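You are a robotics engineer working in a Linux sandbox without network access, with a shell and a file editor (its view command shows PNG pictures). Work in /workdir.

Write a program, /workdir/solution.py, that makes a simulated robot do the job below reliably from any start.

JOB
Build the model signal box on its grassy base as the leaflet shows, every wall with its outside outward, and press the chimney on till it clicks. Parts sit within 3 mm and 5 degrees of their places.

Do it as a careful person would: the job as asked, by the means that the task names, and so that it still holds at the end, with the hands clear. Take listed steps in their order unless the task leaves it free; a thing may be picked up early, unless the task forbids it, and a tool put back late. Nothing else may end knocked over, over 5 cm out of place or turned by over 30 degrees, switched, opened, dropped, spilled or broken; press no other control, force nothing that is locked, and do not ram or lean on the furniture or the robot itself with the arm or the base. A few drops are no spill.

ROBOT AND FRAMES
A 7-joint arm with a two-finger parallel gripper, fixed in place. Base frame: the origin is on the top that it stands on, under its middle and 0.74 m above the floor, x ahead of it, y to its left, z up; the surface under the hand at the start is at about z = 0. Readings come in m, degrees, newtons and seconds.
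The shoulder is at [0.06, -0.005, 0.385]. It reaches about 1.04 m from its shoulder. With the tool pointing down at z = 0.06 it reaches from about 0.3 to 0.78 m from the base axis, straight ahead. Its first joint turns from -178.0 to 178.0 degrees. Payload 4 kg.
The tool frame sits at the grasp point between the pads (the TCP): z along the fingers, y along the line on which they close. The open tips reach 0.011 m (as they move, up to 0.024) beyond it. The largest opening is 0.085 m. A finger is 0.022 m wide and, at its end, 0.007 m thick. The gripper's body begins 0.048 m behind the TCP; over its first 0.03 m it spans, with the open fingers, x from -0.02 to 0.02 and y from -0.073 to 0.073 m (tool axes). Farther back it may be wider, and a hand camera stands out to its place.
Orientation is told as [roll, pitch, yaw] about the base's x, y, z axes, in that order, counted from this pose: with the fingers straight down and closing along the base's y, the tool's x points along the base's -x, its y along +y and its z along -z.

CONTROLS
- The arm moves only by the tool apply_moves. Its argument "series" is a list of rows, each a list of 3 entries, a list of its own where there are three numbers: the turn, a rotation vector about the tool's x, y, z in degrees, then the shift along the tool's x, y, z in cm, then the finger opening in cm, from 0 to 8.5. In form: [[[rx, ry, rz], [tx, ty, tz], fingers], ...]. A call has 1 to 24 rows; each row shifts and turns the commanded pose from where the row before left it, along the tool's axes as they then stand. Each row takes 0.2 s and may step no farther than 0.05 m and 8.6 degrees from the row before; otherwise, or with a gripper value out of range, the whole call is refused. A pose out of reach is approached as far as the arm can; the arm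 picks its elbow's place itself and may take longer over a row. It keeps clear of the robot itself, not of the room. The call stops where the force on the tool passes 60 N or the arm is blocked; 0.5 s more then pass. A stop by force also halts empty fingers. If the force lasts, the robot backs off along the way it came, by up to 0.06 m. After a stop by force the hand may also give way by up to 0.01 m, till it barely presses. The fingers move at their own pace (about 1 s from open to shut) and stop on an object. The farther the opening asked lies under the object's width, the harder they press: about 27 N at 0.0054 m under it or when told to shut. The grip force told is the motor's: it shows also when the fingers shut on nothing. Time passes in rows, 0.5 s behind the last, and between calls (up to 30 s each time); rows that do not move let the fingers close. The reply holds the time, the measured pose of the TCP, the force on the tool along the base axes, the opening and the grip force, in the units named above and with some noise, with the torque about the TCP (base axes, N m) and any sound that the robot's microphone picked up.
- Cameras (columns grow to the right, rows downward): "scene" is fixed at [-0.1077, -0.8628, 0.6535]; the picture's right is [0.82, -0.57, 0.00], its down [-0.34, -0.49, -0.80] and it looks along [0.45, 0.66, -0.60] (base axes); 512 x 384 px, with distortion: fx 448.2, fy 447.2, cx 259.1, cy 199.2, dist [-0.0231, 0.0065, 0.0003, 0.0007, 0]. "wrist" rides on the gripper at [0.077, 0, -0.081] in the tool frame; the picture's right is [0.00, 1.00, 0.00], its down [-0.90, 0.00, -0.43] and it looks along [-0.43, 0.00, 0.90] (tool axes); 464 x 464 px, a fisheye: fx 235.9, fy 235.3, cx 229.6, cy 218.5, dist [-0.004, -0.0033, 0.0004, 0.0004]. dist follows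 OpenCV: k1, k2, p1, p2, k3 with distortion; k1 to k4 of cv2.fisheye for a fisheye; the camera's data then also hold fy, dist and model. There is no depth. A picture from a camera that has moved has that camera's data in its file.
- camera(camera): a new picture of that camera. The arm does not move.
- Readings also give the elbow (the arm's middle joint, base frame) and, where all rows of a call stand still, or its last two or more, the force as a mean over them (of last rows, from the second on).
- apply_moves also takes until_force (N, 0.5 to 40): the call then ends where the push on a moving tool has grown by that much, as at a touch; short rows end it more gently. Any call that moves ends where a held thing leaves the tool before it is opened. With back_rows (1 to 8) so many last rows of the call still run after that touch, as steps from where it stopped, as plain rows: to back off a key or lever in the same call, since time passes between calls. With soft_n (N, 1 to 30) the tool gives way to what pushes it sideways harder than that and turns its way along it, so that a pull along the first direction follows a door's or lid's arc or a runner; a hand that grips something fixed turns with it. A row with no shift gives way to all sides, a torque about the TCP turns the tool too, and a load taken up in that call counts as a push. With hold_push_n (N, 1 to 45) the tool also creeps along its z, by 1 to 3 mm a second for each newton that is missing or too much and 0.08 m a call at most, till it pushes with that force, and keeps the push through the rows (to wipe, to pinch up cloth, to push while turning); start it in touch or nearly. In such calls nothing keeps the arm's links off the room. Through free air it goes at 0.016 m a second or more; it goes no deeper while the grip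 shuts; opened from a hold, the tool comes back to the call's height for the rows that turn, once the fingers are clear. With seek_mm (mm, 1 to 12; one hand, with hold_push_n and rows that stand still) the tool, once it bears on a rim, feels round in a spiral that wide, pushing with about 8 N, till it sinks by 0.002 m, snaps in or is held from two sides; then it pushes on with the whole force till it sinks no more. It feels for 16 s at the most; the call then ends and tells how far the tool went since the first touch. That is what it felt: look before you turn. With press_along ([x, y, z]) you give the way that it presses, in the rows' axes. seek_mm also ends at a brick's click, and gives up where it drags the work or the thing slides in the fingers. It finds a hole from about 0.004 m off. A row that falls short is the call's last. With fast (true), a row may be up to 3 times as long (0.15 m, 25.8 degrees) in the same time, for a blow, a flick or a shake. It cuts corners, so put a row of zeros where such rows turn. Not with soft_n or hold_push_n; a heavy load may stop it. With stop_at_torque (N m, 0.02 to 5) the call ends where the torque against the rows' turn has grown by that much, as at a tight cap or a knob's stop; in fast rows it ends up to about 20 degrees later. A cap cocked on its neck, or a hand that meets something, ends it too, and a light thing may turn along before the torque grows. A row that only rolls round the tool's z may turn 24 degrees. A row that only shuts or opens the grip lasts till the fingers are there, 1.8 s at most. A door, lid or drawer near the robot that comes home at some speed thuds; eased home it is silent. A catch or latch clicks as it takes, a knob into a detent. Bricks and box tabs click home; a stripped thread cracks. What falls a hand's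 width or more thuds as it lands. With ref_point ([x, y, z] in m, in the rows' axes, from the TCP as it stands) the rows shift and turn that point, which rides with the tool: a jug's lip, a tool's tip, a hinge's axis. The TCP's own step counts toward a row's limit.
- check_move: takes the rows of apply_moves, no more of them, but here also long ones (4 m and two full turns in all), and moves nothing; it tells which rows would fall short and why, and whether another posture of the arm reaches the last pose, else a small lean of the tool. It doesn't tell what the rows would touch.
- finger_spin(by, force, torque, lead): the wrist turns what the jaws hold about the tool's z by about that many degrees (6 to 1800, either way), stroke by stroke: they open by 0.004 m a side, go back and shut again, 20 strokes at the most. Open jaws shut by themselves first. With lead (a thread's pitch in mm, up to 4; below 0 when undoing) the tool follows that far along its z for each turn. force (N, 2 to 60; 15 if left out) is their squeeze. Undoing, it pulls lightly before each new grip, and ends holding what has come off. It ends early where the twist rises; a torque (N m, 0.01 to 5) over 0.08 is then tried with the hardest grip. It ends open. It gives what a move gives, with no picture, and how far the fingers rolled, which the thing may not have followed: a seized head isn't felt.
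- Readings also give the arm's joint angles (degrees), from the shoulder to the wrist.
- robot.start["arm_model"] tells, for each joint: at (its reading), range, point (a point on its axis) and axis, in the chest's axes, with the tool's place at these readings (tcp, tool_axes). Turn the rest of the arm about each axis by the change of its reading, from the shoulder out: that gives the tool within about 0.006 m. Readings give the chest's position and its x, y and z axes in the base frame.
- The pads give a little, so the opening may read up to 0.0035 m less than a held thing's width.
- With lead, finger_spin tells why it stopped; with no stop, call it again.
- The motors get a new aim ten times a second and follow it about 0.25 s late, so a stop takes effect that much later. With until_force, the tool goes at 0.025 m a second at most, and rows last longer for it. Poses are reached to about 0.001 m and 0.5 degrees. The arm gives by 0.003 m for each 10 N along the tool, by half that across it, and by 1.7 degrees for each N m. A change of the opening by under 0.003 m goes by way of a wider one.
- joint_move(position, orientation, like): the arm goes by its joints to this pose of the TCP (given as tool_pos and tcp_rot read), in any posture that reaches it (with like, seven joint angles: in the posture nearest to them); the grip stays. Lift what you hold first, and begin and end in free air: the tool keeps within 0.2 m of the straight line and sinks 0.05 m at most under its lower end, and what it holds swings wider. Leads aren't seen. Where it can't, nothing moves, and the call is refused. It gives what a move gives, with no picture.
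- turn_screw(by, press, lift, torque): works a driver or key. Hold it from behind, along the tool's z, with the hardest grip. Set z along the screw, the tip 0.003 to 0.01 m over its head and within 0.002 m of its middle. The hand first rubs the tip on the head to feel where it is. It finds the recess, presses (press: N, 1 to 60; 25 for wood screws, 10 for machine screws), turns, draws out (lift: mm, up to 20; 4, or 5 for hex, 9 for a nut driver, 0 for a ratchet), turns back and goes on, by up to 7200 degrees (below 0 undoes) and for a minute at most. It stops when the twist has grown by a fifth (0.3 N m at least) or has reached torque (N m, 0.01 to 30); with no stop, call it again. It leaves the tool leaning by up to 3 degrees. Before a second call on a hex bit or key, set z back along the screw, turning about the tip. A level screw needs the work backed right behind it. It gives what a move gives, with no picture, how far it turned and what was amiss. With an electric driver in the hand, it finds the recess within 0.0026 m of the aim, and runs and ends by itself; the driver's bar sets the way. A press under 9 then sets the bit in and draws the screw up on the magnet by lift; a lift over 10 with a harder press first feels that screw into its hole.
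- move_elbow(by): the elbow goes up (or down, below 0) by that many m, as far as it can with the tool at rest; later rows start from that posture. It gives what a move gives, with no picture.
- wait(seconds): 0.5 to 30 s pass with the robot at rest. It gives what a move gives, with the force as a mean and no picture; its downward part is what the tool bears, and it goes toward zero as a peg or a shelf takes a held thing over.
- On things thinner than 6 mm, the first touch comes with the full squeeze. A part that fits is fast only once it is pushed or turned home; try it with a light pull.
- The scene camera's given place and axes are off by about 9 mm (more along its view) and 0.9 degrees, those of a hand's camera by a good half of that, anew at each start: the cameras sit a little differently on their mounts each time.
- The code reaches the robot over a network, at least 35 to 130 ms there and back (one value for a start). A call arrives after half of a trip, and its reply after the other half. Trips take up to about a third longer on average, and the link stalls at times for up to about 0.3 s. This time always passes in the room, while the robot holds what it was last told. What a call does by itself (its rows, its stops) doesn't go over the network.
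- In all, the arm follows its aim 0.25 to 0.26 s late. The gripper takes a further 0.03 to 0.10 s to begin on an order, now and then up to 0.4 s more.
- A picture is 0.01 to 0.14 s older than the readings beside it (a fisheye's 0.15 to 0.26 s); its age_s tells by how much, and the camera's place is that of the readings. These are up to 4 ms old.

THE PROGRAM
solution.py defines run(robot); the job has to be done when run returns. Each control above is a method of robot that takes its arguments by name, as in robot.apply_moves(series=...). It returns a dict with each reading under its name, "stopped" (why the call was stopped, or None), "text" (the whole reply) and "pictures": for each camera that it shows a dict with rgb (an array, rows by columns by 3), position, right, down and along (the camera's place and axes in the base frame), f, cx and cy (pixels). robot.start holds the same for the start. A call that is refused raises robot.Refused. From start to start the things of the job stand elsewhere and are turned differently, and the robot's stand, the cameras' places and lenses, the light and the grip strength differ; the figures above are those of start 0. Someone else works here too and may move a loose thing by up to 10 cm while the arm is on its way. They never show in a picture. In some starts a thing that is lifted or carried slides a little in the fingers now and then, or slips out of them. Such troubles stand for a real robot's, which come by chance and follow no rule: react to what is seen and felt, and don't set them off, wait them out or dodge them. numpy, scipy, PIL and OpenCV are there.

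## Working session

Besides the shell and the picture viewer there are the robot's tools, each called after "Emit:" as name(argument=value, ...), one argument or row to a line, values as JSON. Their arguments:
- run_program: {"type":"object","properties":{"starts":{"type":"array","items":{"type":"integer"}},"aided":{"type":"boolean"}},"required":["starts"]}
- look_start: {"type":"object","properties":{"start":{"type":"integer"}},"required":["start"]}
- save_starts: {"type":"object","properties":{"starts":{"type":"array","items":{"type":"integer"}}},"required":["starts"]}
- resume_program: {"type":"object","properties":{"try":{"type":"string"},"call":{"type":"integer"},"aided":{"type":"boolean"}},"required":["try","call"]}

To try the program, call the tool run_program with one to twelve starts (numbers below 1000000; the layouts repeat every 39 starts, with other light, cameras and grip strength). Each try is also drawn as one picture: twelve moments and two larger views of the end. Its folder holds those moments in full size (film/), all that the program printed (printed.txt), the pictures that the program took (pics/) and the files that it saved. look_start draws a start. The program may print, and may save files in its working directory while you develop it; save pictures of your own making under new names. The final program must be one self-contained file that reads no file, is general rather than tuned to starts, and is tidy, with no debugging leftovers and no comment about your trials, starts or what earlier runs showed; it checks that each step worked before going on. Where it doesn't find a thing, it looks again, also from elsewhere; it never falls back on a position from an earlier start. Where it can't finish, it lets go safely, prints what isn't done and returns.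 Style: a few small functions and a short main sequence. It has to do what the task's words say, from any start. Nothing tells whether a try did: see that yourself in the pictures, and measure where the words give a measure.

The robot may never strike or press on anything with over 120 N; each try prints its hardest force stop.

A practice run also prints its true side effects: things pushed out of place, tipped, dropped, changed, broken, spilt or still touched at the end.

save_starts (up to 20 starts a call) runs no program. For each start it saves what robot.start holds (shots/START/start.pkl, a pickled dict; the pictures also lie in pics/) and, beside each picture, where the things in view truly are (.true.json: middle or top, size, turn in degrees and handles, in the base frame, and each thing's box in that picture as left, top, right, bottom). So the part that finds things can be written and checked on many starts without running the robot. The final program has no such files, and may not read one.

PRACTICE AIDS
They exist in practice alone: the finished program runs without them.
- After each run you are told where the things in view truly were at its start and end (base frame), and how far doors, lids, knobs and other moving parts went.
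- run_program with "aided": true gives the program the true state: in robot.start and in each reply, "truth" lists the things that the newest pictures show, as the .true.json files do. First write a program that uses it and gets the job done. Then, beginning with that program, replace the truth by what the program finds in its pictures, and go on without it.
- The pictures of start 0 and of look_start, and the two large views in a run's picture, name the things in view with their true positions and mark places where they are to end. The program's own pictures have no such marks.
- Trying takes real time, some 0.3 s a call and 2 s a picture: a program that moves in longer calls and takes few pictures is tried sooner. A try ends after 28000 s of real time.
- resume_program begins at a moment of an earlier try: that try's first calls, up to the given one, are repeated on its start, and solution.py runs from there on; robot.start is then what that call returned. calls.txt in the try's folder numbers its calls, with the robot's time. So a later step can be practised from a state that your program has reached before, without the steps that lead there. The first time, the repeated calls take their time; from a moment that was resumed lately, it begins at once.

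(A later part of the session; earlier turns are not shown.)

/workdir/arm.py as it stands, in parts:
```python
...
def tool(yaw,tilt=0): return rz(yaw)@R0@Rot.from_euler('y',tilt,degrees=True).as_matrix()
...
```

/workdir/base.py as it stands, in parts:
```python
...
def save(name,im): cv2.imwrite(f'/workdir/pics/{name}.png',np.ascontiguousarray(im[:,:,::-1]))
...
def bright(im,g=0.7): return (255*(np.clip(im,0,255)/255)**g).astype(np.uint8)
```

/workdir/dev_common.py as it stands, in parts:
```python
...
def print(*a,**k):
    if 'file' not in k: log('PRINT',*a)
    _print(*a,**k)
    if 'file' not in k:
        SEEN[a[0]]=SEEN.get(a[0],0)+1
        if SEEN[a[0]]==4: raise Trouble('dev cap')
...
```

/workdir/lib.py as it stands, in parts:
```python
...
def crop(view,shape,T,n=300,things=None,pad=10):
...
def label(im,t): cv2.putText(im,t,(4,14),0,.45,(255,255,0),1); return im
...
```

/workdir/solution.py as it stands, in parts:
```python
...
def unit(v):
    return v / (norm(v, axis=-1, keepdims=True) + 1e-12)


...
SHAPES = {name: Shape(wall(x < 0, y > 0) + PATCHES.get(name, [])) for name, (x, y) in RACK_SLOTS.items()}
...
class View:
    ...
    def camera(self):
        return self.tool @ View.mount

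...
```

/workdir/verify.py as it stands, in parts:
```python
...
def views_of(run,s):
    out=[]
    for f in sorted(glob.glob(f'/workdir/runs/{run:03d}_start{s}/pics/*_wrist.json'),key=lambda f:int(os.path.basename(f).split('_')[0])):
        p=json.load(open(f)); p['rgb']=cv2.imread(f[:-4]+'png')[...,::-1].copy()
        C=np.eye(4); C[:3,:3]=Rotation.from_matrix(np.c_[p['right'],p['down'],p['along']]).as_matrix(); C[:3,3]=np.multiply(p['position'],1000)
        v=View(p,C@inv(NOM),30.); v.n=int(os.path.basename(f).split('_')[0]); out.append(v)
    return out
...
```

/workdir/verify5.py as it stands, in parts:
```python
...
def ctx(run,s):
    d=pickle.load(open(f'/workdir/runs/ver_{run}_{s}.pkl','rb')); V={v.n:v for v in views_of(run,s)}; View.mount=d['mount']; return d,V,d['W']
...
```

View /workdir/pics/a.png

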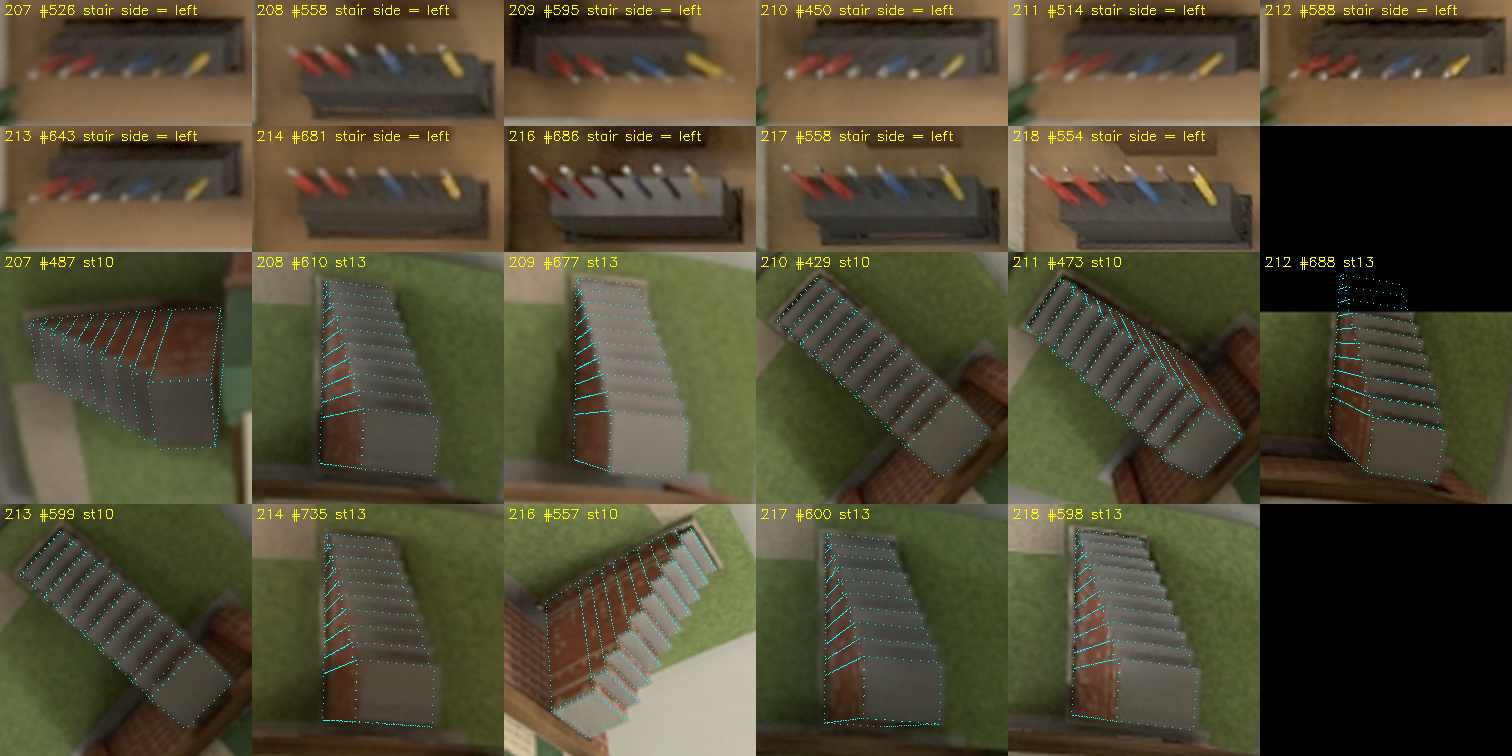

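View /workdir/pics/b.png

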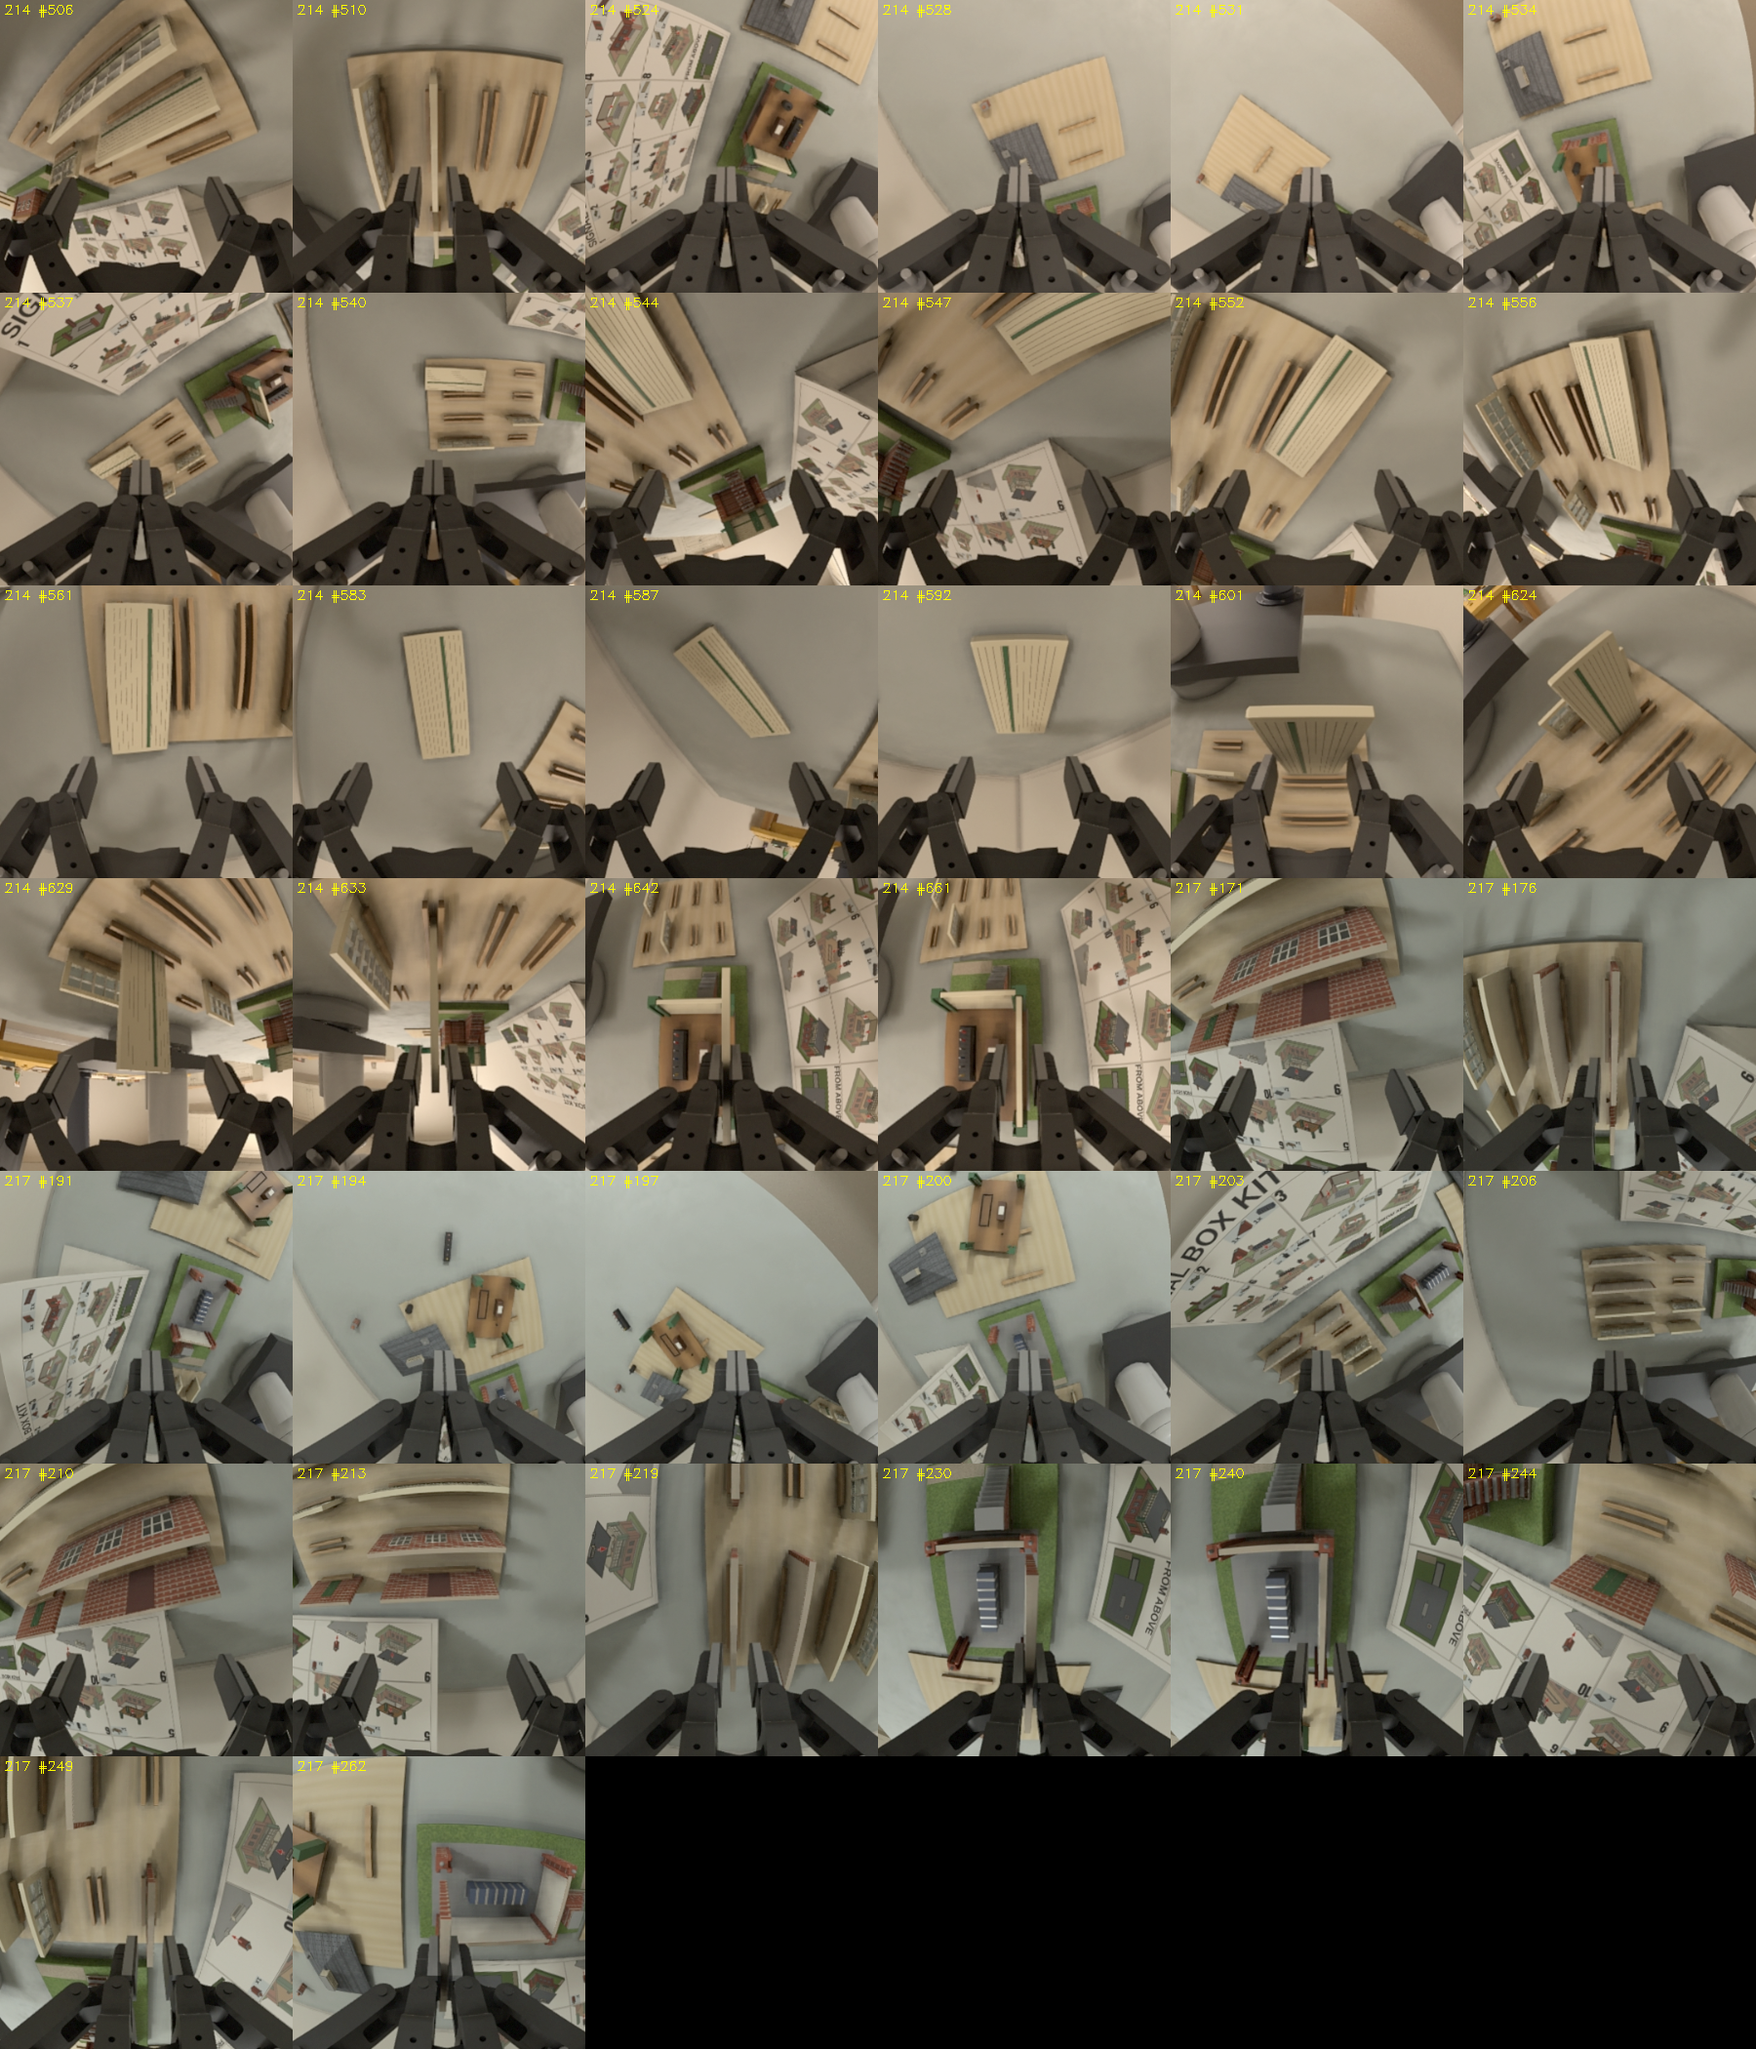

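```bash
cd /workdir; cat > v7.py <<'EOF'
from verify5 import *
d,V,W=ctx(32,214)
along=unit(np.cross(V[633].tool[:3,1],(0,0,1)))
b=along*np.sign(along@V[629].camera[:3,0]); print('band side against picture right',b@V[629].camera[:3,0])
print('bottom edge points, over the house:',V[642].tool[:3,:3]@V[633].tool[:3,:3].T@b)
T=[]
for s in (207,208,209,210,211,212,213,214,216,217,218):
    d,V,W=ctx(32,s); v=V[max(V)]; T.append(label(crop(v,SHAPES['chimney'],W['chimney'],250,pad=22),f'{s} #{v.n}'))
T.append(T[0]*0); save('a',np.vstack([np.hstack(T[:6]),np.hstack(T[6:])]))
EOF
python3 v7.py; md5sum solution.py runs/032_start218/solution.py; grep -n "open(\|pickle\|truth\|imwrite\|^import\|^from" solution.py; head -14 solution.py; grep -c "" runs/03[12]_start*/printed.txt | grep -v ":0"; cat runs/03[12]_start*/printed.txt
```

```text
band side against picture right 0.7541610545407486
bottom edge points, over the house: [-0.  0. -1.]
d18b8d7274a2e09ca7e245833e09691a  solution.py
d18b8d7274a2e09ca7e245833e09691a  runs/032_start218/solution.py
7:import collections
8:import contextlib
9:import functools
10:import itertools
12:import cv2
13:import numpy as np
14:from numpy.linalg import inv, norm
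15:from scipy.optimize import linprog
16:from scipy.spatial.transform import Rotation
"""Builds the model signal box on its base, in the leaflet's order.

Every thing is a simple solid that is fitted to the pictures of the hand camera. Each part is looked at, taken, felt
into its seat and looked at again; one that lies awkwardly is set down and taken anew on its way.
Lengths are in mm, angles in degrees, forces in N, and poses are 4x4 matrices in the base frame.
"""
import collections
import contextlib
import functools
import itertools

import cv2
import numpy as np
from numpy.linalg import inv, norm
runs/031_start195/printed.txt:1
runs/031_start197/printed.txt:3
runs/031_start199/printed.txt:1
runs/031_start200/printed.txt:1
runs/031_start203/printed.txt:1
runs/031_start204/printed.txt:1
runs/031_start206/printed.txt:1
runs/032_start214/printed.txt:1
runs/032_start215/printed.txt:2
runs/032_start216/printed.txt:1
runs/032_start217/printed.txt:1
base: the views of it disagree
locking frame: it has slipped
plain short wall: it does not go in
plain short wall: it has slipped
lever frame: it is not where it was
stove: it has slipped
roof: it has slipped
plain short wall: it does not go in
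long glazed wall: it has slipped
long boarded wall: it has slipped
plain long wall: it has slipped
short glazed wall: it has slipped
brick door wall: it jams
plain long wall: it has slipped
```

View /workdir/pics/a.png

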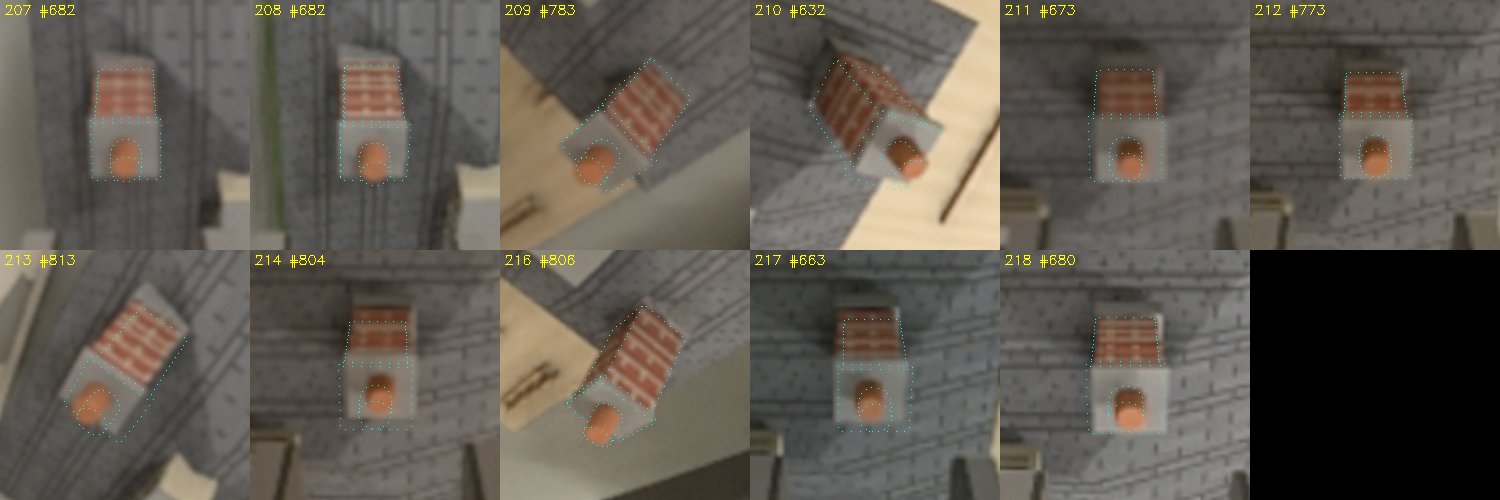

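```bash
cd /workdir; ls -la runs/032_start215; cat runs/032_start215/printed.txt; tail -25 runs/032_start215/calls.txt; ls runs/032_start215/pics | tail -24
```

```text
total 148
drwxr-xr-x   4 agent agent  4096 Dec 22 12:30 .
drwxr-xr-x 139 agent agent  4096 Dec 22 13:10 ..
drwxr-xr-x   2 agent agent 36864 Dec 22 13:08 .link
drwxr-xr-x   2 agent agent 12288 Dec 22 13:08 pics
-rw-r--r--   1 agent agent    66 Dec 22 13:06 printed.txt
-rw-r--r--   1 agent agent 85156 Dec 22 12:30 solution.py
plain long wall: it has slipped
short glazed wall: it has slipped
676_wrist.json
676_wrist.png
679_wrist.json
679_wrist.png
682_wrist.json
682_wrist.png
685_wrist.json
685_wrist.png
688_wrist.json
688_wrist.png
691_wrist.json
691_wrist.png
696_wrist.json
696_wrist.png
699_wrist.json
699_wrist.png
705_wrist.json
705_wrist.png
718_wrist.json
718_wrist.png
765_wrist.json
765_wrist.png
769_wrist.json
769_wrist.png
tail: cannot open 'runs/032_start215/calls.txt' for reading: No such file or directory
```

```bash
cd /workdir; cat > v8.py <<'EOF'
from verify import *
V=views_of(32,215); print([v.n for v in V])
T=[label(bright(cv2.resize(v.rgb[20:420,30:430],(370,370))),f'#{v.n}') for v in V[-12:]]
save('a',np.vstack([np.hstack(T[i:i+4]) for i in range(0,12,4)]))
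EOF
python3 v8.py; ls -la --time-style=full-iso runs/032_start215/pics | tail -8; ls -la --time-style=full-iso runs/032_start21[468]/printed.txt runs/032_start21[468]/film.png
```

```text
[0, 3, 7, 10, 14, 17, 21, 25, 29, 32, 36, 40, 45, 57, 98, 101, 106, 111, 120, 133, 138, 142, 153, 166, 169, 174, 190, 193, 196, 199, 203, 206, 210, 214, 218, 222, 227, 237, 263, 267, 272, 287, 309, 313, 318, 322, 336, 352, 358, 362, 371, 399, 402, 405, 409, 413, 417, 425, 459, 462, 466, 471, 482, 498, 503, 507, 517, 535, 539, 543, 551, 577, 581, 590, 610, 613, 617, 631, 654, 659, 664, 676, 679, 682, 685, 688, 691, 696, 699, 705, 718, 765, 769]
-rw-r--r-- 1 agent agent    275 1970-01-01 00:00:00.000000000 +0000 705_wrist.json
-rw-r--r-- 1 agent agent 234761 1970-01-01 00:00:00.000000000 +0000 705_wrist.png
-rw-r--r-- 1 agent agent    280 1970-01-01 00:00:00.000000000 +0000 718_wrist.json
-rw-r--r-- 1 agent agent 267253 1970-01-01 00:00:00.000000000 +0000 718_wrist.png
-rw-r--r-- 1 agent agent    279 1970-01-01 00:00:00.000000000 +0000 765_wrist.json
-rw-r--r-- 1 agent agent 268040 1970-01-01 00:00:00.000000000 +0000 765_wrist.png
-rw-r--r-- 1 agent agent    276 1970-01-01 00:00:00.000000000 +0000 769_wrist.json
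-rw-r--r-- 1 agent agent 267901 1970-01-01 00:00:00.000000000 +0000 769_wrist.png
-rw-r--r-- 1 agent agent 1175413 1970-01-01 00:00:00.000000000 +0000 runs/032_start214/film.png
-rw-r--r-- 1 agent agent      34 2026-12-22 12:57:47.887027400 +0000 runs/032_start214/printed.txt
-rw-r--r-- 1 agent agent 1150477 1970-01-01 00:00:00.000000000 +0000 runs/032_start216/film.png
-rw-r--r-- 1 agent agent      25 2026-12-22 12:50:41.423046552 +0000 runs/032_start216/printed.txt
-rw-r--r-- 1 agent agent 1091589 1970-01-01 00:00:00.000000000 +0000 runs/032_start218/film.png
-rw-r--r-- 1 agent agent       0 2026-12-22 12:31:13.495099003 +0000 runs/032_start218/printed.txt
```

View /workdir/pics/a.png

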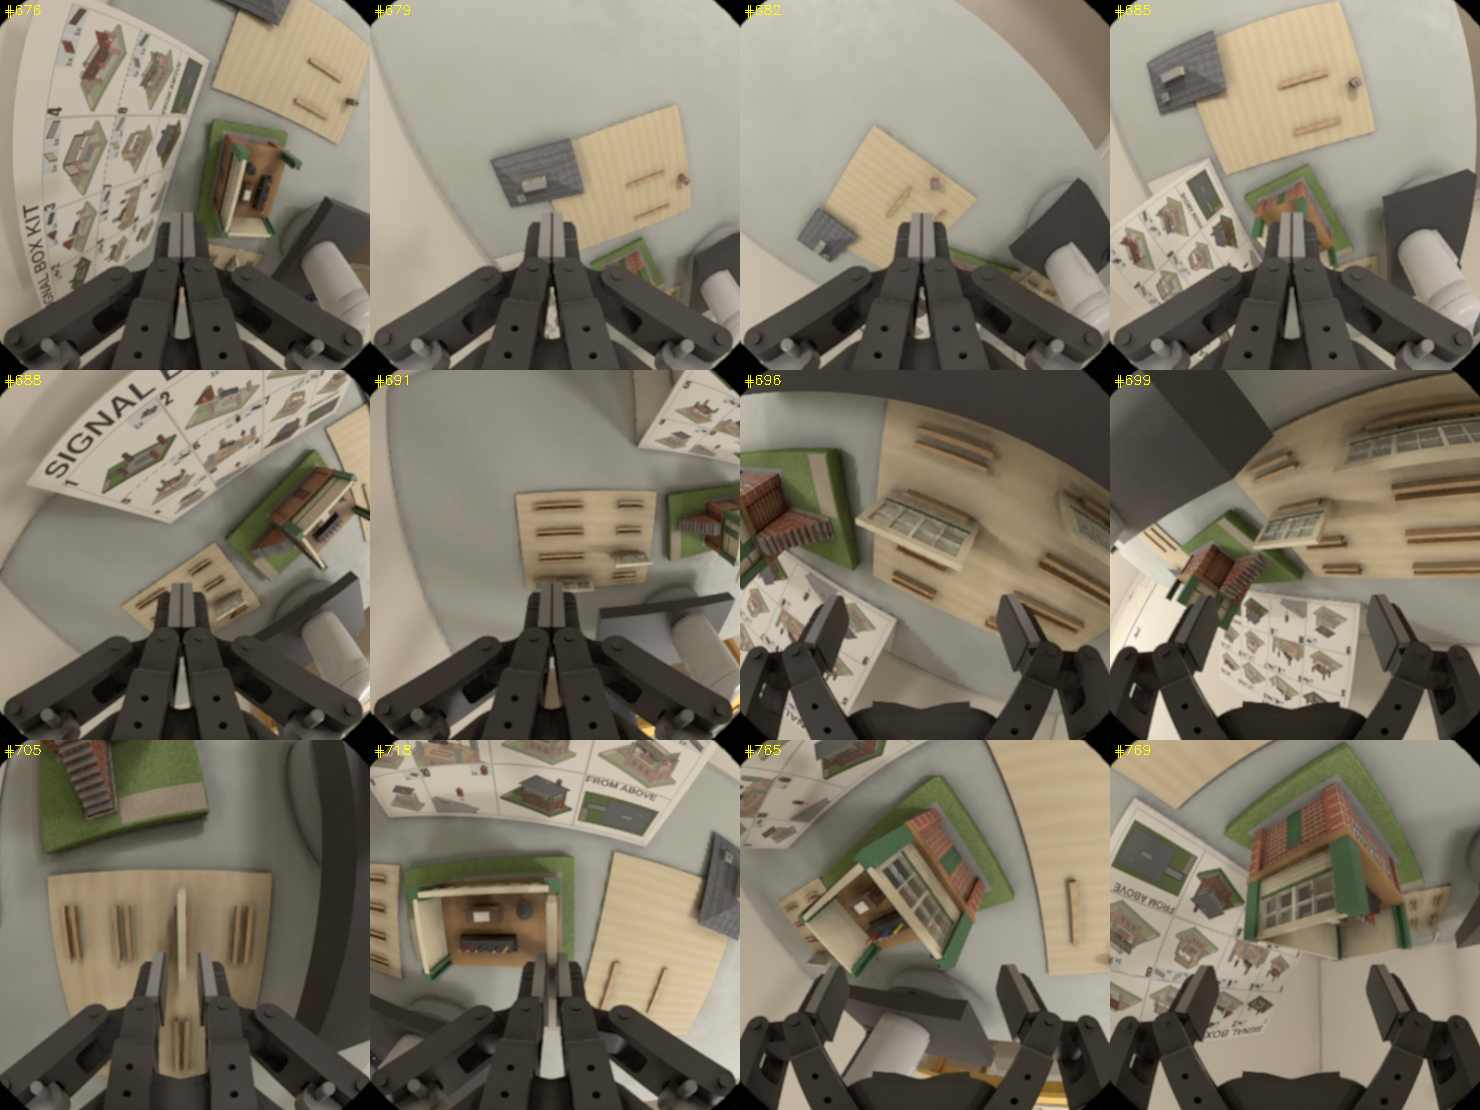

